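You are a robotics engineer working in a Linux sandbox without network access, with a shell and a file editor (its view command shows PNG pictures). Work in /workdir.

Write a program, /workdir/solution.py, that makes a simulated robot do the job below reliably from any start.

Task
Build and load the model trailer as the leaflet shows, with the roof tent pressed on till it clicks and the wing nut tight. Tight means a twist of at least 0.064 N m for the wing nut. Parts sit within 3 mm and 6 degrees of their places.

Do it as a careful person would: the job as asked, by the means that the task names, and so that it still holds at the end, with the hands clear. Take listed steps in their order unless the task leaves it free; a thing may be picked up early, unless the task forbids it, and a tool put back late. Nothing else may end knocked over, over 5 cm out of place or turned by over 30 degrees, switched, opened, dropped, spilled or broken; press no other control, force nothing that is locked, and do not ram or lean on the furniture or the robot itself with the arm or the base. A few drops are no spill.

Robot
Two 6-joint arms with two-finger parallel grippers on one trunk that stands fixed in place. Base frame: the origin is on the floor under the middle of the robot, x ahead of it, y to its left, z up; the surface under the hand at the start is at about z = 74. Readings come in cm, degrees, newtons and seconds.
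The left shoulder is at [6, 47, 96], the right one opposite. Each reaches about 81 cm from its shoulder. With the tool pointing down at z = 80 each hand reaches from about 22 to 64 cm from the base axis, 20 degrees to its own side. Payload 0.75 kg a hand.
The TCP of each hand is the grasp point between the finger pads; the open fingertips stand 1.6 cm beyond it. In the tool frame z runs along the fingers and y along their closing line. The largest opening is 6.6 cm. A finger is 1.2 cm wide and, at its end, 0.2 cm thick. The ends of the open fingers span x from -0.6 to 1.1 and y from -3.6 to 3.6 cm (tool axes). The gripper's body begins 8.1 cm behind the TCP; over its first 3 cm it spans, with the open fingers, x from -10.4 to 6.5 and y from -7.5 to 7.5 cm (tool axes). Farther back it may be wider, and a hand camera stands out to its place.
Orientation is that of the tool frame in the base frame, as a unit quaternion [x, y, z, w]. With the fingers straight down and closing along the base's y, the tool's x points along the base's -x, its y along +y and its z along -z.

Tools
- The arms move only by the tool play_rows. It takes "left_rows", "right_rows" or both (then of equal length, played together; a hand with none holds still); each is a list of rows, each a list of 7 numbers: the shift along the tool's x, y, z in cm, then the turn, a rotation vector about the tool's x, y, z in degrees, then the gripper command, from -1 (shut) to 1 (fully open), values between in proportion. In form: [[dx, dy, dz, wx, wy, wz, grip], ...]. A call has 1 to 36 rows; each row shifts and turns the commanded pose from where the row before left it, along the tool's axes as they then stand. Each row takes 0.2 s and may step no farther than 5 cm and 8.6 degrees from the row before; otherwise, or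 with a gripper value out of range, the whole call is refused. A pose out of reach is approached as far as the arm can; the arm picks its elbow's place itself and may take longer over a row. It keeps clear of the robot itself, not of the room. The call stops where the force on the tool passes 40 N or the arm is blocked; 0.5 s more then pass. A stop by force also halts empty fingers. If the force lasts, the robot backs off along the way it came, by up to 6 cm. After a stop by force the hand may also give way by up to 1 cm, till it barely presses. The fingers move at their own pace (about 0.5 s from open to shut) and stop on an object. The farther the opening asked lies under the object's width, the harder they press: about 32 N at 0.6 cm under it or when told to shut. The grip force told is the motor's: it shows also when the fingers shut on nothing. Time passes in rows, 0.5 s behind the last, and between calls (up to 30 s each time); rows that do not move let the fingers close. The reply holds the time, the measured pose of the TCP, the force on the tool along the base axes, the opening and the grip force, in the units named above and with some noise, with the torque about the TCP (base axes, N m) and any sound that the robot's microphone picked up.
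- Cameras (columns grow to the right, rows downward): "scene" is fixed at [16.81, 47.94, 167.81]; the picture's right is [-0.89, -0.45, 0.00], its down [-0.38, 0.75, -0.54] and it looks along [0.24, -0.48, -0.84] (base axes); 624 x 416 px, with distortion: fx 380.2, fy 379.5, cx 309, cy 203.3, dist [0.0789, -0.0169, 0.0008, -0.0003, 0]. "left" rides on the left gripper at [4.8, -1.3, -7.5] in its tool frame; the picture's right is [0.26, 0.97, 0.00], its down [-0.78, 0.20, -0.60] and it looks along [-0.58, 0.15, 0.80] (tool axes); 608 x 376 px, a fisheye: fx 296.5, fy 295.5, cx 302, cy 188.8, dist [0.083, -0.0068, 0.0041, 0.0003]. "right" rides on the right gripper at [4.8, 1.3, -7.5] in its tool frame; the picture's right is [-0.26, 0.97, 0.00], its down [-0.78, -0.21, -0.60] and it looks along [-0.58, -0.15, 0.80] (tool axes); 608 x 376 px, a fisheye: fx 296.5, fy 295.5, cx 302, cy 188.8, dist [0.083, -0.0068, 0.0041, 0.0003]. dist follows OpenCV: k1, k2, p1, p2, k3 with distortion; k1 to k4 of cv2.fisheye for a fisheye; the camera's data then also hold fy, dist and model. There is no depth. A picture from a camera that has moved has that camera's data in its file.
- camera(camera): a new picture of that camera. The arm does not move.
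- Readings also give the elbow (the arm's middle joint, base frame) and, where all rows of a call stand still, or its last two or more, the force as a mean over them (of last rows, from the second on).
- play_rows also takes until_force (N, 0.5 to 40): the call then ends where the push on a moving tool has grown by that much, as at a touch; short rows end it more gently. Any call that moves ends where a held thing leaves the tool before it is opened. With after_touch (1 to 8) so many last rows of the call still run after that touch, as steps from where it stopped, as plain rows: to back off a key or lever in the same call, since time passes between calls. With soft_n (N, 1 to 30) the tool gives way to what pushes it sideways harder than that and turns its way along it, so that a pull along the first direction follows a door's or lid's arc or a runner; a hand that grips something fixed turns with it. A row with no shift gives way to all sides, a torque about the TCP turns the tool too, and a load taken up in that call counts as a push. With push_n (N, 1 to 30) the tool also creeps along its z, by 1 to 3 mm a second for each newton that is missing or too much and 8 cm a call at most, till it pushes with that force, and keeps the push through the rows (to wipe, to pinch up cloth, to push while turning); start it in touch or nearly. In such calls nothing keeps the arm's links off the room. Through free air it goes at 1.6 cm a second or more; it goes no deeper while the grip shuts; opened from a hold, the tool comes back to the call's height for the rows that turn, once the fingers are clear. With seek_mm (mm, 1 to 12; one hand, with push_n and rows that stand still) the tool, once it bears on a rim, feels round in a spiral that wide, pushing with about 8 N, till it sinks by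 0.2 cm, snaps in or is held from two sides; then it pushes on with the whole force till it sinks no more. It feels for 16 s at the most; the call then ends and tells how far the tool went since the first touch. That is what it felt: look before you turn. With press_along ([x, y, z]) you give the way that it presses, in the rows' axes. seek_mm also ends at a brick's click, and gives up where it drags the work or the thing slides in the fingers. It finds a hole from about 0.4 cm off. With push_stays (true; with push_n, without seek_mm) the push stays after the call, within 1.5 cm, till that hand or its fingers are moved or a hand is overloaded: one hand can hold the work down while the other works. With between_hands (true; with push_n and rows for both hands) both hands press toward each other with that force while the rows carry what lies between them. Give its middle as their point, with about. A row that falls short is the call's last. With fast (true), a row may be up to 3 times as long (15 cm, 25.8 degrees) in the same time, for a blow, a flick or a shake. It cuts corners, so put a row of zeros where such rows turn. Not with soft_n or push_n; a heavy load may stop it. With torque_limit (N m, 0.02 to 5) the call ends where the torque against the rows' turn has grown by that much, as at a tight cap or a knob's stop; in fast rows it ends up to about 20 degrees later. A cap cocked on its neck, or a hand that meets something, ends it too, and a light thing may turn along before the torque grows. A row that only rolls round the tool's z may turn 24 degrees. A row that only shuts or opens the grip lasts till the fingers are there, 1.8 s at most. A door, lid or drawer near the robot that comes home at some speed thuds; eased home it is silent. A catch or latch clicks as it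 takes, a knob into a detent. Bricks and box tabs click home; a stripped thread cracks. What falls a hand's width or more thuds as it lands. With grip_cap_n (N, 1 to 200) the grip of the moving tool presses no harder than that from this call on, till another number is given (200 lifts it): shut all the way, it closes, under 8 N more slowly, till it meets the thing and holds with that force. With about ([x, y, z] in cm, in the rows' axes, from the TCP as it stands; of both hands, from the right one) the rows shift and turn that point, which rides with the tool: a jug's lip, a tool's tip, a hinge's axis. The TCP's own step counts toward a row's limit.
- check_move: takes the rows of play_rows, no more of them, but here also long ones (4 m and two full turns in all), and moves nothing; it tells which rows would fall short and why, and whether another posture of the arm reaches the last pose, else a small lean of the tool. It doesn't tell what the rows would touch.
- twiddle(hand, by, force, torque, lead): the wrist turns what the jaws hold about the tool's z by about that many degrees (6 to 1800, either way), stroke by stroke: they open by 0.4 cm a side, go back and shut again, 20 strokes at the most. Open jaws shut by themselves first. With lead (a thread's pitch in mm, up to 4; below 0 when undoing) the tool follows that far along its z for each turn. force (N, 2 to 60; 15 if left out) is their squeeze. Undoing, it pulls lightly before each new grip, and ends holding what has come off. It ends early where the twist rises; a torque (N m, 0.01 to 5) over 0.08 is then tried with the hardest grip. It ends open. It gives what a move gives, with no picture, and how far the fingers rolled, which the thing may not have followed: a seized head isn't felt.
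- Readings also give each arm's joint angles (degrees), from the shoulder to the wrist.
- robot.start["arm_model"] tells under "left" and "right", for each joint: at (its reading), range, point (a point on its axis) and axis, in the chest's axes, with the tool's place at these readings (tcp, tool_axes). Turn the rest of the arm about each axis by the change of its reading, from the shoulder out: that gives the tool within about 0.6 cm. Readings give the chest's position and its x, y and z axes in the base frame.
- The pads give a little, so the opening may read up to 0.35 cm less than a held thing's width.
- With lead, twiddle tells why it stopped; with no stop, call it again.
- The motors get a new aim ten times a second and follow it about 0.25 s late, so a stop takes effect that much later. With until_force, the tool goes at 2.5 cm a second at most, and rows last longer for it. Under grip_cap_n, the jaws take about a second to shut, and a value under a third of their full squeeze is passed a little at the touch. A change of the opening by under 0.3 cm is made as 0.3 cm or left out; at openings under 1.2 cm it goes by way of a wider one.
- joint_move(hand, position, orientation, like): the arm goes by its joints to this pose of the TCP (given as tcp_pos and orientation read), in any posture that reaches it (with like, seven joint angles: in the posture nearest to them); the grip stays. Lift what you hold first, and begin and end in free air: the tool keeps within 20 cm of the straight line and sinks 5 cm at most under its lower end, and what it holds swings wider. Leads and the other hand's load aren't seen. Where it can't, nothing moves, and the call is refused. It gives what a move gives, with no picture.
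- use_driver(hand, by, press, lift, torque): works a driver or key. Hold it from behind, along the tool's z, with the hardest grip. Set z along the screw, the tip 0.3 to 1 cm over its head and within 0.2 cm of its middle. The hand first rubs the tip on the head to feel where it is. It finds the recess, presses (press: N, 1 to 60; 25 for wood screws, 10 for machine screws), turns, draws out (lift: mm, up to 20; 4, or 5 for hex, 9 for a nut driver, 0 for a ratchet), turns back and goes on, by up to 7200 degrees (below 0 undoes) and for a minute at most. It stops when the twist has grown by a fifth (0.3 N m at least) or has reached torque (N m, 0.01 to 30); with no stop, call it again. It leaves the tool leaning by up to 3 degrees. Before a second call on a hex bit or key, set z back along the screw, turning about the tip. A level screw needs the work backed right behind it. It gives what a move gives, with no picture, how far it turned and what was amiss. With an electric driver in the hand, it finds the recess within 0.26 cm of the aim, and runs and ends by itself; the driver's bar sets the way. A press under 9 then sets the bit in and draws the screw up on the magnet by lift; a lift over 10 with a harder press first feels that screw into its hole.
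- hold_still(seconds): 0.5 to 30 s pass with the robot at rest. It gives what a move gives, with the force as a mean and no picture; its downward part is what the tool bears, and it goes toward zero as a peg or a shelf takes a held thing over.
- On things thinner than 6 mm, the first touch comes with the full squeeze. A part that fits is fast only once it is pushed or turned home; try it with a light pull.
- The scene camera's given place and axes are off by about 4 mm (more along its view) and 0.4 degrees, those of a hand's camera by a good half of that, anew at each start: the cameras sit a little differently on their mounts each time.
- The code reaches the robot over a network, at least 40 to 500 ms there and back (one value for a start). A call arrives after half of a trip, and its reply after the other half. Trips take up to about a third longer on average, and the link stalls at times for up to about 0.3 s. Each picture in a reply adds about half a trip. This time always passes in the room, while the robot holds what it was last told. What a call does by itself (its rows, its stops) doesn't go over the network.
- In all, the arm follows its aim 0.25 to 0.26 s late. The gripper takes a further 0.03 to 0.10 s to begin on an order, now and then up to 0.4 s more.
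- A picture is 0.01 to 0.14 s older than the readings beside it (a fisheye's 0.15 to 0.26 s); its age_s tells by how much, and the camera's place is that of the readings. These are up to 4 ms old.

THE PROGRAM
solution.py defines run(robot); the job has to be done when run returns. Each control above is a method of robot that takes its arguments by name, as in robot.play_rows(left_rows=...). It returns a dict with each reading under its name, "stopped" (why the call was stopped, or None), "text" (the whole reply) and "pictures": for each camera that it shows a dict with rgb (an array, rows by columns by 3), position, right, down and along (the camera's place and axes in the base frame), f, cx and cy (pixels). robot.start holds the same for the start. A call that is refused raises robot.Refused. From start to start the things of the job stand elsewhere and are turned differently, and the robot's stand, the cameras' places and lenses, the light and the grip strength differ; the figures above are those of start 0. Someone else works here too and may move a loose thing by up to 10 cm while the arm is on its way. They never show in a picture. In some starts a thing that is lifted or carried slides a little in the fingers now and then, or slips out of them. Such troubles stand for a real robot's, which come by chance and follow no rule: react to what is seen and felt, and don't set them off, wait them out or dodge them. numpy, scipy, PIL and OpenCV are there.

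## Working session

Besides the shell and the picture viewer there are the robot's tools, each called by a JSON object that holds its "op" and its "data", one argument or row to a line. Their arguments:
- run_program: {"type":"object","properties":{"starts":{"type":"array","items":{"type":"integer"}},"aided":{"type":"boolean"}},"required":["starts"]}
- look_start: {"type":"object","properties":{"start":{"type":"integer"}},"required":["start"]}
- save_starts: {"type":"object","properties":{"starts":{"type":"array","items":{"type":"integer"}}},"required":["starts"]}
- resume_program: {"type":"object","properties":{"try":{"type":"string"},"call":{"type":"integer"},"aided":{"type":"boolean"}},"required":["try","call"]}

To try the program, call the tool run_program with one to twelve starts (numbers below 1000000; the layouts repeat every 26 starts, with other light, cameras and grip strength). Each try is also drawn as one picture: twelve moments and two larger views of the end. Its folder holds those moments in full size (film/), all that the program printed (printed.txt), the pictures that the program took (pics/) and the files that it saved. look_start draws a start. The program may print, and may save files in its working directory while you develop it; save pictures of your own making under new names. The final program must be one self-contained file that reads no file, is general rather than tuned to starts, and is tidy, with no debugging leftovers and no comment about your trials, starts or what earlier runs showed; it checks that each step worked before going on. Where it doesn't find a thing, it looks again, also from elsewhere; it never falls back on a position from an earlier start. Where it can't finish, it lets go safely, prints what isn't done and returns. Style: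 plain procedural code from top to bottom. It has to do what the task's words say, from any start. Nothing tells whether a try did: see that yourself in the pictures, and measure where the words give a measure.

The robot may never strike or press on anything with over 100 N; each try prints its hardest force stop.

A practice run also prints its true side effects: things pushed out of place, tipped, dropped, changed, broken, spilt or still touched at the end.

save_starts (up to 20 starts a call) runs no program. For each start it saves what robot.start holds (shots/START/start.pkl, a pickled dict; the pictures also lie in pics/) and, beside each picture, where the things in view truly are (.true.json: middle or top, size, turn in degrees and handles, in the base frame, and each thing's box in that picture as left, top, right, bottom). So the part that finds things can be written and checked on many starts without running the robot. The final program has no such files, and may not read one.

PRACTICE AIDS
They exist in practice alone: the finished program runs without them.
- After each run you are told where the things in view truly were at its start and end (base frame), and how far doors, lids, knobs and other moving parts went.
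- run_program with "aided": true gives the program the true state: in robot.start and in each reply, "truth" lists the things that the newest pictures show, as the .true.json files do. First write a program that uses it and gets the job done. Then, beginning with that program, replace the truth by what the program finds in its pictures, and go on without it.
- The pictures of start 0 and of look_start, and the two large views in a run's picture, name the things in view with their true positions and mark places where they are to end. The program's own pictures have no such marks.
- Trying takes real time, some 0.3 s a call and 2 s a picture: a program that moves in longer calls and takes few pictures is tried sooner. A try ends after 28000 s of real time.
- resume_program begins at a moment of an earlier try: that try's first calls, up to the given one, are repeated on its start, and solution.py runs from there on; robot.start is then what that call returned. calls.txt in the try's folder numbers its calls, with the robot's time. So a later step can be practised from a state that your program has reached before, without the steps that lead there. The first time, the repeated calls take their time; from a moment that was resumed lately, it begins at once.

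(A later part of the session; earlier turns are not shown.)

```bash
cd /workdir; cat src/25_models.py src/30_vision.py
```

```text
# ---------------------------------------------------------------------------------------------
# The kit and the gripper. A part's origin is the middle of the face that it stands on.
# Each model gives its solids, its painted outlines and its screens.
# ---------------------------------------------------------------------------------------------
SIDES = (-1, 1)
TABLE_HEIGHT, BOARD_THICK, BOARD_HALF, DECK_HEIGHT = 74.0, 0.85, (16.5, 41.0), 6.24


def pocket(x, y, z, half_x, half_y, high):
    """Four low ribs, chamfered on the inside, round the place of a part."""
    play, outer = 0.11, 0.4
    section = ((play, 0), (outer, 0), (outer, high), (0.23, high), (play, high - 0.2))
    ribs = [[(t * 0.7 * half_x, s * (half_y + d), h) for d, h in section for t in SIDES] for s in SIDES]
    ribs += [[(s * (half_x + d), t * 0.7 * half_y, h) for d, h in section for t in SIDES] for s in SIDES]
    return [np.array(rib) + (x, y, z) for rib in ribs]


def trailer_model():
    """The origin is the middle of the deck's top; y points to the hitch."""
    high, tray, bracket, tray_x, hitch_x, bracket_y = 0.5, -0.6, -1.8, 4.4, 0.68, 0.68
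    solids = [slab(6.2, 10.0, -1.2, 0), block(-tray_x, tray_x, 10, 16.6, -1.2, tray),
              block(-hitch_x, hitch_x, 20.1, 22.25, -1.6, -0.3, 0.14)]
    solids += pocket(0, 5.6, 0, 2.8, 2.1, high) + pocket(0, 0, 0, 2.7, 2.0, high)
    solids += pocket(0, -5.6, 0, 2.9, 1.7, high)
    cup_y, cup_z = 15.0, 0.05
    marks = [circle_mark(0, cup_y, cup_z, 1.17), circle_mark(0, cup_y, cup_z, 1.45)]
    screens = [lathe(0, 18.6, [(0.35, -6.2), (0.35, 0.9)], 6), lathe(0, 21.7, [(0.4, -0.5), (0.4, 0.7)], 6)]
    screens += [slab(0.75, 0.75, -6.2, -5.9) + (x, y, 0) for x, y in ((0, 18.6), (-4.4, -8.5), (4.4, -8.5))]
    for s in SIDES:
        solids += pocket(s * 2.7, 12.7, tray, 0.8, 1.7, 0.48)
        solids.append(strut((s * 3.4, 16.6), (s * 0.65, 20.2), 0.7, -1.4, -1.0))
        for y in (3.3, -5.3):
            solids += [block(s * 6, s * 9.4, y - bracket_y, y + bracket_y, -2.3, bracket), peg(s * 8.0, y, bracket, 1.06, 0.22)]
        marks += [circle_mark(s * x, t * y, 0, 0.33) for t in SIDES for x, y in ((5.6, 9.4), (3.0, 9.4), (5.6, 5.5))]
        screens.append(lathe(0, 0, [(2.85, -1.1), (2.85, 1.1)], 12)[:, ::-1] + (s * 7.9, -1, -3.4))
    return solids, marks, screens


def board_model():
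    """The board with its holders, and the leaflet behind it. The origin is the middle of the board's top."""
    solids, wide = [slab(*BOARD_HALF, -BOARD_THICK, 0)], 0.8
    for x, y, half in ((-12.5, -10.05, 6.37), (-12.5, 10.97, 6.37), (-13.0, -27.55, 3.88), (-8.0, -27.55, 3.88),
                       (-3.0, -25.53, 6.49), (1.8, -25.53, 6.49)):
        solids.append(block(x - wide, x + wide, y - half, y + half, 0, 1.25))
    solids += [block(6.0, 15.0, y - 0.5, y + 0.5, 0, 1.0) for y in (-34.55, -23.53)]
    leaflet = [block(21.5 + 0.3 * z, 42, -31, 17, z, z + 4) for z in range(-1, 30, 4)]
    return solids, [], leaflet


def tank_model():
    half_y, top, cap = 2.1, 3.45, 0.68
    solids = [slab(2.8, half_y, 0, top, 0.44), lathe(0, 0, [(cap, top), (cap, 3.87)])]
    return solids, [mark for s in SIDES for mark in strap_marks(s * 1.6, 0.35, half_y + 0.03, 0.3, top + 0.02)], []


def cooler_model():
    grip, latch = 0.85, 0.3
    solids = [slab(2.7, 2.0, 0, 2.85, 0.25), slab(2.75, 2.05, 2.78, 3.42, 0.16)]
    solids += [block(s * 2.6, s * 2.76, -grip, grip, 2.0, 2.3) for s in SIDES]
    solids += [block(-latch, latch, s * 1.9, s * 2.1, 2.4, 3.1) for s in SIDES]
    return solids, [], []


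def chest_model():
    solids = [slab(2.9, 1.7, 0, 2.78, 0.22), slab(1.2, 0.2, 2.75, 3.05)]
    solids += [block(t * 1.31, t * 1.89, s * 1.6, s * 1.76, 1.5, 2.4) for s in SIDES for t in SIDES]
    return solids, [], []


def can_model():
    return [slab(1.68, 0.79, 0, 3.9, 0.22), slab(1.07, 0.18, 4.15, 4.47)], [], []


def bottle_model():
    radius, collar, top = 1.08, 0.7, 4.38
    body = lathe(0, 0, [(0.92, 0), (radius, 0.15), (radius, 2.95), (0.97, 3.3), (0.6, 3.65)], 24)
    return [body, lathe(0, 0, [(collar, 3.65), (collar, top)])], [circle_mark(0, 0, top, 0.48)], []


def mudguard_model():
    half_y, thick, foot, crown, top = 1.3, 0.23, 3.8, 2.5, 2.17
    solids, marks = [slab(crown, half_y, top - thick, top)], []
    for s in SIDES:
        solids.append(block(s * foot, s * 5.12, -half_y, half_y, 0, thick))
        slope = ((foot, thick), (foot, 0), (foot - thick, 0), (crown, top), (crown - thick, top - thick))
        solids.append(np.array([(s * x, t * half_y, z) for x, z in slope for t in SIDES]))
        marks.append(circle_mark(s * 4.3, 0, thick, 0.27))
    return solids, marks, []


def panel_model(half_x, peg_x):
    half_y, top = 0.28, 2.72
    solids = [slab(half_x, half_y, 0, top)] + [peg(s * peg_x, 0, 0, -1.1, 0.27) for s in SIDES]
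    return solids, [mark for s in SIDES for mark in strap_marks(s * peg_x, 0.56, half_y + 0.01, 0, top + 0.02)], []


def side_model():
    return panel_model(8.77, 5.5)


def end_model():
    return panel_model(4.97, 3.0)


def hoop_model():
    leg, half, under, top = 5.6, 0.43, 6.5, 7.33
    solids = [slab(leg + half, half, under, top)]
    for s in SIDES:
        solids += [block(s * (leg - half), s * (leg + half), -half, half, 0, under),
                   peg(s * leg, 0, 0, -1.1, 0.27), peg(s * 3.4, 0, top, 1.0, 0.25)]
    return solids, [], []


def rack_model():
    """The stud stands at -y, the tent's pocket at +y."""
    top, plate, inner, end, bar, stud = 0.3, 3.1, 4.85, 10.1, 8.7, 0.23
    solids = [slab(plate, bar, 0, top), lathe(0, -5.22, [(stud, top), (stud, 3.45)], 10)]
    solids += pocket(0, 3.7, top, 2.58, 4.42, 0.5)
    marks = []
    for s in SIDES:
        solids += [block(-inner, inner, s * bar, s * end, 0, top), block(s * inner, s * 5.3, -end, end, 0, 1.35)]
        solids += [block(s * plate, s * inner, t * 4.25, t * 4.8, 0, top) for t in SIDES]
        marks += [circle_mark(s * 3.4, t * 9.4, top, 0.31) for t in SIDES]
    return solids, marks, []


def tent_model():
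    half_y, top, base = 2.59, 2.38, 0.55
    solids = [slab(4.35, 2.55, 0, base), slab(4.35, half_y, base, top, 0.48)]
    return solids, [mark for s in SIDES for mark in strap_marks(s * 2.4, 0.22, half_y + 0.02, 0.6, top + 0.02)], []


def wheel_model():
    radius, side, top, shoulder = 2.83, 2.55, 2.22, 0.32
    tyre = lathe(0, 0, [(side, 0), (radius, shoulder), (radius, top - shoulder), (side, top)], 32)
    marks = [circle_mark(0, 0, top, 1.46, 24), circle_mark(0, 0, top, 0.28)]
    return [tyre], marks + [(points * (1, 1, 0), (0, 0, -1)) for points, _ in marks], []


def nut_model():
    radius, top, tip, half, ear = 0.63, 1.0, 1.51, 0.17, 1.66
    wing = ((0.6, 0.15), (tip, 0.7), (tip, ear), (1.02, ear), (0.6, top))
    solids = [lathe(0, 0, [(radius, 0), (radius, top)])]
    solids += [np.array([(s * x, t * half, z) for x, z in wing for t in SIDES]) for s in SIDES]
    return solids, [circle_mark(0, 0, top, 0.25)], []


def finger_model(side):
    """The lines of a finger that the hand's camera sees; in the tool's frame, the gripper shut."""
    def pad(x, z):
        return x, side * (0.17 - 0.099 * z), z

    face = np.array([pad(1.86, -3.3), pad(0.92, 1.66), pad(-0.09, 1.67), pad(-2.28, -4.39)])
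    slot = np.array([pad(1.12, -4.43), pad(0.27, -0.12), pad(-1.57, -5.2)])
    screws = [np.array([pad(x, z) for x, z, _ in circle_mark(at, -6.17, 0, 0.1, 8)[0]]) for at in (1.26, 0.06)]
    back = np.array([(0.9, side * 0.26, 1.58), (1.51, side * 1.54, -1.44)])
    return [], [(line, (0, -side, 0)) for line in (face, slot, *screws)] + [(back, (1, 0, 0))], []


def finger_solids(side):
    def pad(x, z, depth=0.0):
        return x, side * (0.17 - 0.1 * z + depth), z

    wedge = [pad(0.92, 1.66), pad(-0.09, 1.66), pad(2.1, -4.4), pad(-2.55, -5.1),
             pad(0.9, 1.6, 0.2), pad(-0.09, 1.6, 0.2), pad(1.95, -3.4, 1.9), pad(-2.2, -4.6, 2.0)]
    bulge = [(x, side * y, z) for x, z, _ in ring(1.75, -4.9, 0, 1.1, 10) for y in (0.6, 2.75)]
    return [np.array(wedge), np.array(bulge), block(-2.3, 2.0, side * 0.7, side * 2.8, -7.2, -4.6)]


# ---------------------------------------------------------------------------------------------
# Fitting a shape to the edges in a picture.
# ---------------------------------------------------------------------------------------------


def make_view(picture, camera):
    """A picture with its gradients; camera is where it was taken from."""
    tone = np.sqrt((picture["rgb"].astype(np.float32) + 4) / 259)
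    tone = cv2.GaussianBlur(tone, (0, 0), 0.6)
    gx, gy = cv2.Scharr(tone, -1, 1, 0) / 32, cv2.Scharr(tone, -1, 0, 1) / 32
    noise = float(np.percentile(np.sqrt((gx * gx + gy * gy).sum(2)), 30))
    return {"lens": picture, "camera": camera, "gx": gx, "gy": gy, "floor": max(0.005, 2.2 * noise), "hand": []}


def in_picture(view, pixels, border=3):
    rows, columns = view["lens"]["rgb"].shape[:2]
    return ((pixels > border) & (pixels < np.array([columns, rows]) - 1 - border)).all(-1)


def hidden(points, eye, blockers):
    """Which points can't be seen from eye. Blockers are (shape, pose, margin)."""
    out, ranges = np.zeros(len(points), bool), np.linalg.norm(points - eye, axis=1)[:, None]
    rays = (points - eye) / ranges
    for shape, pose, margin in blockers:
        middles = carry(pose, shape["middles"]) - eye
        along, radii = rays @ middles.T, shape["radii"] + abs(margin)
        grazed = ((middles**2).sum(1) - along**2 < radii**2) & (along < ranges + radii) & (along > -radii)
        start = (eye - pose[:3, 3]) @ pose[:3, :3]
        for k in np.flatnonzero(grazed.any(0)):
            near, planes = np.flatnonzero(grazed[:, k] & ~out), shape["planes"][k]
            rate = planes[:, :3] @ ((points[near] - eye) @ pose[:3, :3]).T
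            rate[np.abs(rate) < 1e-9] = 1e-9
            t = (margin - planes[:, 3] - planes[:, :3] @ start)[:, None] / rate
            out[near] = np.where(rate < 0, t, 0).max(0, initial=0) < np.where(rate > 0, t, 1).min(0, initial=1)
    return out


def visible_edges(view, shape, pose, others=(), border=3):
    """Indices of the shape's edge points that show in the view."""
    eye = carry(inverse(pose), view["camera"][:3, 3])
    facing = np.einsum("nij,nj->ni", shape["normals"], unit(eye - shape["points"]))
    shown = np.where(shape["sharp"], facing.max(1) > 0.05, facing[:, 0] * facing[:, 1] < 0)
    local = carry(inverse(view["camera"]) @ pose, shape["points"])
    index = np.flatnonzero(shown & (local[:, 2] > 0.5) & in_picture(view, to_pixels(view["lens"], local), border))
    blockers = [(shape, pose, -0.02), *view["hand"], *others]
    return index[~hidden(carry(pose, shape["points"][index]), view["camera"][:3, 3], blockers)]


def project_edges(view, shape, pose, index):
    """Pixels, edge normals and weights of edge points, and how the pixels move with the pose."""
    seen = inverse(view["camera"]) @ pose
    points = shape["points"][index]
    local = carry(seen, points)
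    pixels = to_pixels(view["lens"], local)
    slide = np.stack([to_pixels(view["lens"], local + 1e-3 * seen[:3, k]) - pixels for k in range(3)], -1) / 1e-3
    along = np.einsum("nij,nj->ni", slide, shape["steps"][index])
    weights = np.minimum(1, np.linalg.norm(along, axis=1) / 4)
    motion = np.concatenate([slide, np.radians(np.cross(points[:, None], slide))], 2)
    return pixels, unit(along[:, ::-1] * [-1, 1]), weights, motion


def edge_peaks(view, pixels, normals, reach):
    """Offsets along each normal at which the picture has a like-running edge, and their clearness."""
    offsets = np.arange(-reach, reach + 0.1, 0.5)
    tangents = normals[:, ::-1] * [1, -1]
    gx = gy = 0
    for side in (-1.2, 0, 1.2):
        at = (pixels + side * tangents)[:, None] + offsets[:, None] * normals[:, None]
        at = at.astype(np.float32)
        gx = gx + cv2.remap(view["gx"], at, None, cv2.INTER_CUBIC) / 3
        gy = gy + cv2.remap(view["gy"], at, None, cv2.INTER_CUBIC) / 3
    nx, ny = normals[:, 0, None, None], normals[:, 1, None, None]
    across, along = np.linalg.norm(gx * nx + gy * ny, axis=2), np.linalg.norm(gx * ny - gy * nx, axis=2)
    before, here, after = across[:, :-2], across[:, 1:-1], across[:, 2:]
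    clear = np.clip((here - 0.6 * view["floor"]) / (2 * view["floor"]), 0, 1)
    clear *= (here >= before) & (here > after) & (along[:, 1:-1] < 0.5 * here)
    shift = 0.25 * (before - after) / np.minimum(before - 2 * here + after, -1e-9)
    return offsets[1:-1] + np.clip(shift, -0.25, 0.25), clear


def pull_to_peaks(places, clear, at, width):
    """For each edge point, the nearby peak that it is drawn to and how surely it belongs there."""
    pull = clear * np.exp(-0.5 * ((places - at[:, None]) / width) ** 2)
    total = pull.sum(1)
    return (pull * places).sum(1) / (total + 1e-9), total / (total + 0.15)


def best_guess(score, count, rounds):
    """Searches the unit normal space for the highest score(samples, round)."""
    random = np.random.default_rng(0)
    samples = random.normal(size=(count, 6)) * np.linspace(0, 1.3, count)[:, None] ** 0.5
    for step in range(rounds):
        order = np.argsort(-score(samples, step))
        elite = samples[order[:count // 25]]
        fresh = elite[np.arange(count - len(elite)) % len(elite)]
        fresh = fresh + random.multivariate_normal(np.zeros(6), 0.2 * np.cov(elite.T) + 1e-5 * np.eye(6), len(fresh))
        samples = np.vstack([elite, fresh])
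    return samples[0]


def edge_maps(view):
    """For each of eight edge directions, every pixel's distance from such an edge in eighths of a pixel."""
    if "maps" not in view:
        pick = (view["gx"] ** 2 + view["gy"] ** 2).argmax(2)[..., None]
        gx, gy = (np.take_along_axis(view[key], pick, 2)[..., 0] for key in ("gx", "gy"))
        scale = 100 / view["floor"]
        edges = cv2.Canny((gx * scale).astype(np.int16), (gy * scale).astype(np.int16), 70, 130, L2gradient=True) > 0
        angle = np.arctan2(gy, gx)
        masks = [~(edges & (np.abs(np.cos(angle - k * np.pi / 8)) > 0.95)) for k in range(8)]
        view["maps"] = np.array([cv2.convertScaleAbs(cv2.distanceTransform(mask.astype(np.uint8), cv2.DIST_L2, 3), alpha=8)
                                 for mask in masks])
    return view["maps"]


def nearness(view, pixels, normals, motion, moves, width):
    """For each move of a shape, how near each of its edge points then comes to a like-running edge."""
    maps, moves, motion = edge_maps(view), moves.astype(np.float32), motion.astype(np.float32)
    x, y = ((moves @ motion[:, k].T + (pixels[:, k] + 0.5).astype(np.float32)).astype(np.int32) for k in (0, 1))
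    channel = np.round(np.arctan2(normals[:, 1], normals[:, 0]) * 8 / np.pi).astype(np.int32) % 8
    distance = maps.take((y + channel * maps.shape[1]) * maps.shape[2] + x, mode="clip") / np.float32(8 * width)
    return 1 / (1 + distance * distance)


def search_pose(view, shape, pose, doubt, others=()):
    """The pose within doubt (a covariance in the shape's frame) that best meets the picture's edges."""
    index = visible_edges(view, shape, pose, others)
    if len(index) < 10:
        return pose
    index = index[np.random.default_rng(0).permutation(len(index))[:260]]
    pixels, normals, weights, motion = project_edges(view, shape, pose, index)
    root = np.linalg.cholesky(doubt + 1e-10 * np.eye(6))
    motion = motion @ root
    widths = np.geomspace(np.clip(np.sqrt((motion**2).sum(2).mean()) / 3, 1.5, 5), 1.0, 7)

    def score(samples, step):
        near = nearness(view, pixels, normals, motion, samples, widths[step])
        return near @ weights / weights.sum() - 0.004 * (samples**2).sum(1)

    return pose @ from_twist(root @ best_guess(score, 1250, len(widths)))


def refine_pose(view, shape, pose, guess, doubt, others=()):
    """Settles the pose on the nearest edges. Gives it with the share and number of edge points that
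    found an edge, and the information (inverse covariance) that the picture holds about it."""
    prior = np.linalg.inv(doubt + 1e-10 * np.eye(6))
    fit = {"pose": pose, "match": 0.0, "count": 0.0, "info": np.zeros((6, 6)), "slope": np.zeros(6)}
    for widths in ((2.0, 1.6, 1.3, 1.0), (1.0, 0.8, 0.7, 0.7, 0.7)):
        index = visible_edges(view, shape, pose, others)
        if len(index) < 6:
            break
        pixels, normals, weights, motion = project_edges(view, shape, pose, index)
        rows = np.einsum("ni,nij->nj", normals, motion)
        places, clear = edge_peaks(view, pixels, normals, 6)
        strayed, move = to_twist(inverse(guess) @ pose), np.zeros(6)
        for width in widths:
            target, sure = pull_to_peaks(places, clear, rows @ move, width)
            weighted = rows.T * (weights * sure / (1.6 * width) ** 2)
            move = np.linalg.solve(weighted @ rows + prior, weighted @ target - prior @ strayed)
        pose = pose @ from_twist(move)
        hit = ((np.abs(places - (rows @ move)[:, None]) < 1.0) * np.minimum(1, 3 * clear)).max(1)
        fit = {"pose": pose, "match": hit @ weights / weights.sum(), "count": hit @ weights,
               "info": weighted @ rows, "slope": weighted @ (target - rows @ move)}
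    return fit


def fit_pose(view, shape, guess, doubt, others=()):
    """The best of a fit from the guess itself and one from a search around it."""
    fits = [refine_pose(view, shape, pose, guess, doubt, others)
            for pose in (guess, search_pose(view, shape, guess, doubt, others))]
    prior = np.linalg.inv(doubt + 1e-10 * np.eye(6))
    for fit in fits:
        strayed = to_twist(inverse(guess) @ fit["pose"])
        fit["strayed"] = float(np.sqrt(strayed @ prior @ strayed))
        fit["doubt"] = np.linalg.inv(fit["info"] + prior)
    return max(fits, key=lambda fit: fit["match"] - 0.003 * fit["strayed"] ** 2)
```

```bash
cd /workdir; cat src/40_arms.py src/45_space.py src/50_sight.py
```

```text
# ---------------------------------------------------------------------------------------------
# The arms. Joint angles are true ones unless they are called "read": true = read + offsets.
# ---------------------------------------------------------------------------------------------
HANDS = ("left", "right")
SHOULDERS = {"left": np.array([6, 47, 96]), "right": np.array([6, -47, 96])}
UPPER_ARM, FOREARM, HAND_LENGTH, ELBOW_BEND = 30.585, 30.0, 19.97, 11.23
JOINT_LIMITS = np.array([(-110, -60, ELBOW_BEND + 14, -110, 12, -168), (110, 67, 160, 110, 120, 168)])
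FRICTION_LAG = np.array([0.09, 0.7, 0.27, 0.1, 0.17, 0.1])
LEAST_STEP = np.array([0.04, 0.12, 0.1, 0.1, 0.1, 0.15])
WIDE_OPEN = 6.6


def other_hand(hand):
    return HANDS[hand == "left"]


def elbow_pose(hand, q):
    return frame(SHOULDERS[hand]) @ turn(2, q[0]) @ turn(1, q[1] + ELBOW_BEND) @ frame((0, 0, UPPER_ARM))


def arm_pose(hand, q):
    """The tool's frame at these joint angles."""
    wrist = elbow_pose(hand, q) @ turn(1, q[2] - ELBOW_BEND) @ frame((0, 0, FOREARM))
    return wrist @ turn(2, q[3]) @ turn(1, q[4]) @ turn(2, q[5]) @ frame((0, 0, HAND_LENGTH))


def arm_joints(hand, poses):
    """Joint angles for one tool frame or many. Out of reach, the elbow comes out straight."""
    wrist = poses[..., :3, 3] - HAND_LENGTH * poses[..., :3, 2] - SHOULDERS[hand]
    waist = np.arctan2(wrist[..., 1], wrist[..., 0])
    bend = np.arccos(np.clip(((wrist**2).sum(-1) - UPPER_ARM**2 - FOREARM**2) / (2 * UPPER_ARM * FOREARM), -1, 1))
    upper = np.arctan2(np.hypot(wrist[..., 0], wrist[..., 1]), wrist[..., 2])
    upper -= np.arctan2(FOREARM * np.sin(bend), UPPER_ARM + FOREARM * np.cos(bend))
    c, s, down, out = np.cos(waist), np.sin(waist), np.cos(upper + bend), np.sin(upper + bend)
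    forearm = np.stack([c * down, s * down, -out, -s, c, 0 * c, c * out, s * out, down], -1)
    m = forearm.reshape(*np.shape(c), 3, 3) @ poses[..., :3, :3]
    joints = [waist, upper, bend, np.arctan2(m[..., 1, 2], m[..., 0, 2]),
              np.arccos(np.clip(m[..., 2, 2], -1, 1)), np.arctan2(m[..., 2, 1], -m[..., 2, 0])]
    return np.degrees(np.stack(joints, -1)) + (0, -ELBOW_BEND, ELBOW_BEND, 0, 0, 0)


def strain(hand, poses):
    """How hard tool frames are for an arm: 0 well inside its ranges, infinite beyond them."""
    joints = arm_joints(hand, poses)
    room = np.minimum(joints - JOINT_LIMITS[0], JOINT_LIMITS[1] - joints) / (10, 10, 30, 40, 20, 20)
    return np.where(room.min(-1) > 0.1, (np.clip(1 - room, 0, 1) ** 2).sum(-1), np.inf)


def read_joints(reply, hand):
    """The joint readings, sharpened by the finer reading of the TCP."""
    mirror = -1 if hand == "left" else 1
    joints = np.delete(reply[hand + "_joint angles"], 2) * (mirror, 1, 1, mirror, 1, mirror)
    here = arm_pose(hand, joints)[:3, 3]
    rates = np.array([arm_pose(hand, joints + step)[:3, 3] - here for step in 0.01 * np.eye(6)]) / 0.01
    return joints + rates @ np.linalg.solve(rates.T @ rates + 0.02 * np.eye(3), reply[hand + "_tcp_pos"] - here)


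def new_arm(reply, hand):
    """sense is the way that each joint last ran; bias is where it rests from its target, friction aside."""
    read = read_joints(reply, hand)
    return {"read": read, "aim": arm_pose(hand, read), "offsets": np.zeros(6), "sense": np.ones(6),
            "bias": np.array([0, 0.4, 0, 0, 0, 0]), "opening": WIDE_OPEN, "width": reply[hand + "_gripper_width"],
            "load": None, "parked": False, "posts": []}


def tool_pose(job, hand):
    arm = job["arms"][hand]
    return arm_pose(hand, arm["read"] + arm["offsets"])


def note_reply(job, reply):
    job["reply"] = reply
    job["snaps"] += "snap" in reply["text"] or "click" in reply["text"]
    for hand, arm in job["arms"].items():
        arm["read"], arm["width"] = read_joints(reply, hand), reply[hand + "_gripper_width"]
        if reply["stopped"]:
            arm["aim"] = arm_pose(hand, arm["read"])
    return not reply["stopped"]


def play(job, hand, aims, **options):
    """Plays rows through these commanded frames. False if a call was stopped."""
    arm, rows, last = job["arms"][hand], [], job["arms"][hand]["aim"]
    grip = float(np.clip(2 * arm["opening"] / WIDE_OPEN - 1, -1, 1))
    for aim in aims:
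        distance, angle = gap(last, aim)
        for left in range(int(max(distance / 4.9, angle / 8.5)) + 1, 0, -1):
            step = to_twist(inverse(last) @ aim) / left
            last = last @ from_twist(step)
            rows.append(([*map(float, step), grip], last))
    for first in range(0, len(rows), 36):
        batch = rows[first:first + 36]
        arm["aim"] = batch[-1][1]
        reply = job["robot"].play_rows(**{hand + "_rows": [row for row, _ in batch]}, **options)
        if not note_reply(job, reply):
            return False
        if "out of reach" in reply["text"]:
            arm["aim"] = arm_pose(hand, arm["read"])
            return False
    return True


def follow(job, hand, path, free=True, **options):
    """Moves through a list of joint angles. Each target leads its joint by as much as friction holds
    that joint back; a move through free air also measures the joints' bias anew."""
    arm = job["arms"][hand]
    at, target, moved, targets = arm["read"], arm_joints(hand, arm["aim"]), np.zeros(6, bool), []
    for joints in path:
        step = joints - arm["offsets"] - at
        going = (np.abs(step) > LEAST_STEP) | (moved & (step * arm["sense"] > 0))
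        turned = going & (step * arm["sense"] < 0)
        arm["sense"] = np.where(turned, -arm["sense"], arm["sense"])
        lead = arm["sense"] * FRICTION_LAG - arm["bias"]
        if turned.any() and not targets:
            targets.append(np.where(turned, at + lead, target))
        at, moved = np.where(going, at + step, at), moved | going
        target = np.where(going, at + lead, target)
        targets.append(target)
    done = play(job, hand, [arm_pose(hand, joints) for joints in targets + targets[-1:]], **options)
    if done and free:
        arm["bias"] = arm["bias"] + moved * 0.65 * np.clip(arm["read"] - at, -1.5, 1.5)
    return done


def line_path(hand, start, goal, step=2.0):
    """Joint angles along the straight way between two tool frames."""
    distance, angle = gap(start, goal)
    count = int(max(distance / step, angle / (2 * step))) + 1
    return list(arm_joints(hand, np.array([blend(start, goal, (k + 1) / count) for k in range(count)])))


def swing_path(hand, start, goal):
    """Joint angles that change evenly between two sets of them, gently at both ends."""
    marks = [arm_pose(hand, start + (goal - start) * share) for share in np.linspace(0, 1, 7)]
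    distance, angle = 6 * np.max([gap(a, b) for a, b in zip(marks, marks[1:])], axis=0)
    count = int(max(distance / 4.2, angle / 8)) + 1
    shares = np.r_[0.35, 1:count, count - 0.35, count] / count if count > 1 else (0.5, 1)
    return [start + (goal - start) * share for share in shares]


def glide(job, hand, pose, step=2.0, **options):
    return follow(job, hand, line_path(hand, tool_pose(job, hand), pose, step), **options)


def settle(job, hand, pose, tolerance=0.08, tries=3):
    """Brings the tool to rest at a pose in free air."""
    for _ in range(tries):
        distance, angle = gap(tool_pose(job, hand), pose)
        if distance < tolerance and angle < 7 * tolerance:
            break
        if not glide(job, hand, pose, 1.0):
            return False
    return True


def set_opening(job, hand, opening, **options):
    job["arms"][hand]["opening"] = opening
    return play(job, hand, [job["arms"][hand]["aim"]] * 2, **options)


# ---------------------------------------------------------------------------------------------
# Free space: a map of how high things stand, against which the hand and its load are checked.
# ---------------------------------------------------------------------------------------------
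CELL, MAP_CORNER, MAP_SIZE = 0.1, np.array([10, -75]), (900, 1500)
MARGINS = (0.1, 0.3, 0.6, 1.2, 2.0)
TRUNK = [block(10, 17.5, -75, 75, 70, 85)] + [block(10, 19.3, s * 39, s * 57, 70, 88) for s in SIDES]


def skin(solids, spacing):
    """Points spread over the surfaces of convex solids."""
    points = []
    for corners in solids:
        for a, b, c in corners[ConvexHull(corners).simplices]:
            n = int(max(np.linalg.norm([b - a, c - a, c - b], axis=1)) / spacing * 1.5) + 1
            i, j = np.nonzero(np.add.outer(np.arange(n + 1), np.arange(n + 1)) <= n)
            points.append(a + np.outer(i, b - a) / n + np.outer(j, c - a) / n)
    points = np.concatenate([*solids, *points])
    return points[np.unique(np.round(points / spacing), axis=0, return_index=True)[1]]


def gripper_model():
    """The fingers and the housing as shapes, and surface points of a finger and of the gripper's body."""
    finger = finger_solids(1)
    tip, root = skin([np.concatenate(finger)], 0.25), skin(finger, 0.6)
    body = [block(-2.2, 2.2, -7.5, 7.5, -10.2, -7.0), block(3.6, 6.5, -3.6, 3.6, -11, -6.8),
            block(-10.4, 6.5, -3.2, 3.2, -15, -9.6), block(-3.5, 3.5, -3.5, 3.5, -24, -9.6)]
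    return {"fingers": {side: make_shape(finger_solids(side)) for side in SIDES}, "housing": make_shape(body, spacing=5),
            "finger": np.vstack([tip[tip[:, 2] > -2], root[root[:, 2] < -2]]), "body": skin(body, 1.2)}


def height_map(job, without=(), bottoms=(0, np.inf)):
    """For each of the margins, the height of the things when they are grown by that margin.
    Only solids count whose bottoms lie between the given heights."""
    heights = np.full(MAP_SIZE, job["board"]["pose"][2, 3] - BOARD_THICK, np.float32)
    solids = [carry(thing["pose"], solid) for thing in job["things"] for solid in thing["shape"]["solids"]
              if thing["pose"] is not None and thing["name"] not in without]
    solids = [solid for solid in TRUNK + solids if bottoms[0] < solid[:, 2].min() < bottoms[1]]
    for solid in sorted(solids, key=lambda solid: solid[:, 2].max()):
        cells = np.round((solid[:, 1::-1] - MAP_CORNER[::-1]) / CELL).astype(np.int32)
        cv2.fillConvexPoly(heights, cv2.convexHull(cells), float(solid[:, 2].max()))
    grown, kernels = [], [cv2.getStructuringElement(kind, (3, 3)) for kind in (cv2.MORPH_CROSS, cv2.MORPH_RECT)]
    for step in range(1, round(MARGINS[-1] / CELL) + 1):
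        heights = cv2.dilate(heights, kernels[step % 2])
        if round(step * CELL, 2) in MARGINS:
            grown.append(heights + step * CELL)
    return grown


def headroom(heights, points):
    """How far the lowest of the points lies above a height map."""
    cells = np.clip(np.round((points[:, :2] - MAP_CORNER) / CELL).astype(int), 0, np.array(MAP_SIZE) - 1)
    return (points[:, 2] - heights[cells[:, 0], cells[:, 1]]).min()


def finger_points(job, *openings):
    finger = job["gripper"]["finger"]
    return np.vstack([(finger + (0, opening / 2, 0)) * (1, side, 1) for side in SIDES for opening in openings])


def clearance(job, space, pose, fingers):
    """0 if the hand at this pose would touch something, up to 3 with ample room."""
    fingers, body = carry(pose, fingers), carry(pose, job["gripper"]["body"])
    level = 0
    while level < 3 and headroom(space[level], fingers) > 0 and headroom(space[level + 2], body) > 0:
        level += 1
    return level


def limb_points(job, hand, joints):
    """Points on an arm from its elbow to its fingertips."""
    tool = arm_pose(hand, joints)
    forearm = np.linspace(backed(tool, HAND_LENGTH)[:3, 3], elbow_pose(hand, joints)[:3, 3], 8)
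    gripper = np.vstack([job["gripper"]["body"][::3], finger_points(job, WIDE_OPEN)[::9]])
    return np.vstack([carry(tool, gripper), *(forearm[:, None] + 5 * unit(slab(1, 1, -1, 1)))])


def within_reach(hand, pose):
    """The pose, drawn level toward the shoulder as far as the arm needs it."""
    wrist = pose[:3, 3] - HAND_LENGTH * pose[:3, 2] - SHOULDERS[hand]
    allowed = np.sqrt(max(59.5**2 - wrist[2] ** 2, 1)) / np.hypot(wrist[0], wrist[1])
    return frame((*wrist[:2] * min(0, allowed - 1), 0)) @ pose


def travel_path(job, hand, goal):
    """Joint angles of the lowest way to a pose that keeps well above everything: up, across, down."""
    arm, start = job["arms"][hand], tool_pose(job, hand)
    load = arm["load"]
    heights = height_map(job, [load["name"]] if load else [])[-1]
    points = [finger_points(job, arm["width"], arm["opening"])[::5], job["gripper"]["body"][::2]]
    points = np.vstack(points + ([carry(arm["hold"], load["skin"])] if load else []))
    ends = []
    for pose in (start, goal):
        rise = max(0.0, -headroom(heights, carry(pose, points)) + 0.3)
        ends.append(within_reach(hand, raised(pose, rise)) if rise else pose)
    for level in min(end[2, 3] for end in ends) + np.arange(0, 30, 2.0):
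        up, over = (within_reach(hand, raised(end, level - end[2, 3])) if level > end[2, 3] else end for end in ends)
        across = swing_path(hand, arm_joints(hand, up), arm_joints(hand, over))
        if all(headroom(heights, carry(arm_pose(hand, joints), points)) > -0.3 for joints in across):
            break
    corners = [(start, ends[0]), (ends[0], up), None, (over, ends[1]), (ends[1], goal)]
    return [joints for pair in corners if pair is None or gap(*pair)[0] > 0.05
            for joints in (line_path(hand, *pair) if pair else across)]


def travel(job, hand, goal):
    """Takes a hand to a pose, after the other one has made way."""
    if not job["arms"][other_hand(hand)]["parked"]:
        park(job, other_hand(hand))
    job["arms"][hand]["parked"] = False
    return follow(job, hand, travel_path(job, hand, goal))


def pointing(yaw, lean=0.0, toward=0.0):
    """The tool pointing down, then leaning toward a bearing. At yaw 0 its camera faces away from the robot."""
    return turn(2, toward) @ turn(1, -lean) @ turn(2, yaw - toward) @ turn(1, 180)


def park(job, hand):
    side = 1 if hand == "left" else -1
    job["arms"][hand]["parked"] = True
    return follow(job, hand, travel_path(job, hand, frame((32, 42 * side, 100)) @ pointing(0)))


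# ---------------------------------------------------------------------------------------------
# Looking: pictures from the hands, and the errors of the cameras and joints.
# ---------------------------------------------------------------------------------------------


def camera_frame(picture):
    axes = np.array([picture["right"], picture["down"], picture["along"]]).T
    return frame(picture["position"], Rotation.from_matrix(axes).as_matrix())


def seen_from(pose, origin, doubt):
    """A doubt given in the frame origin, as a doubt in the frame pose."""
    m = adjoint(inverse(pose) @ origin)
    return m @ doubt @ m.T


def measure_mount(job, hand, picture):
    """Where the camera truly sits on the tool, from how the open fingers show in its picture."""
    arm = job["arms"][hand]
    told = inverse(arm_pose(hand, arm["read"])) @ camera_frame(picture)
    marks = [(line + (0, side * arm["width"] / 2, 0), normal) for side in SIDES for line, normal in finger_model(side)[1]]
    screens = [block(0, 0.1, 0, 0.1, -30, -29)]
    doubt = seen_from(np.eye(4), told, spread(0.17, 0.17, 0.3, 0.17, 0.17, 0.17))
    fit = fit_pose(make_view(picture, told), make_shape([], marks, screens, 0.1), np.eye(4), doubt)
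    return inverse(fit["pose"]) @ told if fit["match"] > 0.5 else told


def finger_blockers(job, tool, width, margin):
    return [(job["gripper"]["fingers"][side], tool @ frame((0, side * width / 2, 0)), margin) for side in SIDES]


def aim_view(job, view):
    """Sets a hand view's camera and fingers by the present calibration."""
    arm = job["arms"][view["by"]]
    view["tool"] = arm_pose(view["by"], view["read"] + arm["offsets"])
    view["camera"] = view["tool"] @ arm["mount"]
    view["hand"] = finger_blockers(job, view["tool"], view["width"], 0.1)
    return view


def take_view(job, hand):
    arm = job["arms"][hand]
    picture = job["robot"].camera(camera=hand)["pictures"][hand]
    return aim_view(job, {**make_view(picture, None), "by": hand, "read": arm["read"], "width": arm["width"]})


def look_pose(job, hand, point, distance, yaw, lean=0.0, toward=0.0, lowest=0.0):
    """An easy pose near the wished one from which the point shows between the fingertips, or None."""
    mount = job["arms"][hand]["mount"]
    ahead = mount[:3, 3] + unit((-0.38, -0.08 * mount[1, 3], 1)) * distance
    wish = pointing(yaw, lean, toward)
    turns = np.array([pointing(yaw + more, tilt, bearing) for more in (0, -30, 30, -60, 60)
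                      for tilt in range(0, 56, 5) for bearing in range(0, 360, 30)])
    poses = frame(point) @ turns @ frame(-ahead)
    change = np.arccos(np.clip((np.einsum("nij,ij->n", turns, wish) - 2) / 2, -1, 1))
    costs = np.where(poses[:, 2, 3] > lowest, strain(hand, poses) + 2 * change, np.inf)
    space, fingers = height_map(job), finger_points(job, WIDE_OPEN)
    for k in np.argsort(costs)[:60]:
        if costs[k] < np.inf and clearance(job, space, raised(poses[k], -2), fingers) == 3:
            return poses[k]
    return None


def find_board(picture, height):
    """The board's rough pose, from where the scene picture shows wood with plain table round it."""
    cell, corner = 0.5, np.array([0, -80])
    x, y = np.meshgrid(corner[0] + cell * np.arange(220), corner[1] + cell * np.arange(320), indexing="ij")
    local = carry(inverse(camera_frame(picture)), np.stack([x, y, np.full(x.shape, height)], -1))
    ground = cv2.remap(picture["rgb"], to_pixels(picture, local).astype(np.float32), None, cv2.INTER_LINEAR) + 4.0
    warmth, light = np.log(ground[..., 0] / ground[..., 2]), ground.max(2)
    lit = light > 0.45 * np.percentile(light, 95)
    table, wood = np.percentile(warmth[lit], (20, 95))
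    evidence = (np.clip((2 * warmth - table - wood) / (0.5 * (wood - table)), -1, 1) * lit).astype(np.float32)
    best = (-np.inf, None)
    u, v = np.meshgrid(*[cell * np.arange(-100, 101)] * 2, indexing="ij")
    for yaw in np.arange(-40, 40.1, 2):
        c, s = np.cos(np.radians(yaw)), np.sin(np.radians(yaw))
        beyond = np.maximum(np.abs(c * u + s * v) - BOARD_HALF[0], np.abs(c * v - s * u) - BOARD_HALF[1])
        pattern = np.select([beyond < -3, beyond < 0, beyond < 3], [0.3, 1, -1], 0).astype(np.float32)
        scores = cv2.filter2D(evidence, -1, pattern, borderType=cv2.BORDER_CONSTANT)
        at = np.unravel_index(scores.argmax(), scores.shape)
        if scores[at] > best[0]:
            best = (scores[at], flat(x[at], y[at], height, yaw))
    return best[1]


def calibrate(job, sightings):
    """Finds the joint offsets and the poses of the board and trailer that agree best with all sightings."""
    def poses_of(values):
        return {"board": flat(*values[12:16]), "trailer": flat(*values[16:18], values[14] + DECK_HEIGHT, values[18])}

    def misfit(values):
        poses, out = poses_of(values), [values[:12] / np.tile((1, 1, 1, 3, 3, 3), 2), (values[12:] - first[12:]) / 10]
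        for view, name, seen, weight in sightings:
            offsets = values[6:12] if view["by"] == "right" else values[:6]
            camera = arm_pose(view["by"], view["read"] + offsets) @ job["arms"][view["by"]]["mount"]
            miss = weight @ to_twist(inverse(camera @ seen) @ poses[name])
            out.append(miss / (1 + miss @ miss / 40) ** 0.25)
        return np.concatenate([*out, [(values[14] - TABLE_HEIGHT - BOARD_THICK) / 0.3]])

    board, trailer = job["board"]["pose"], job["trailer"]["pose"]
    first = np.r_[(*(job["arms"][hand]["offsets"] for hand in HANDS),
                   board[:3, 3], yaw_of(board), trailer[:2, 3], yaw_of(trailer))]
    values = least_squares(misfit, first, max_nfev=12).x
    job["arms"]["left"]["offsets"], job["arms"]["right"]["offsets"] = values[:6], values[6:12]
    for name, pose in poses_of(values).items():
        job[name]["pose"] = pose


def wrist_doubt(view, pose, shift, angle):
    """The doubt about a thing's pose that comes from the arm which holds the camera."""
    return seen_from(pose, view["tool"] @ frame((0, 0, -HAND_LENGTH / 2)), spread(*[shift] * 3, *[angle] * 3))


def sighting(view, name, fit):
    """A thing's pose as the camera saw it, with the weight that this deserves."""
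    noise = np.linalg.inv(fit["info"] / 6 + 1e-4 * np.eye(6)) + wrist_doubt(view, fit["pose"], 0.07, 0.12)
    return view, name, inverse(view["camera"]) @ fit["pose"], np.linalg.cholesky(np.linalg.inv(noise)).T


def blockers(job, *without):
    """The known things that may hide something."""
    return [(thing["shape"], thing["pose"], 0.1) for thing in job["things"]
            if thing["pose"] is not None and not any(thing is other for other in without)]
```

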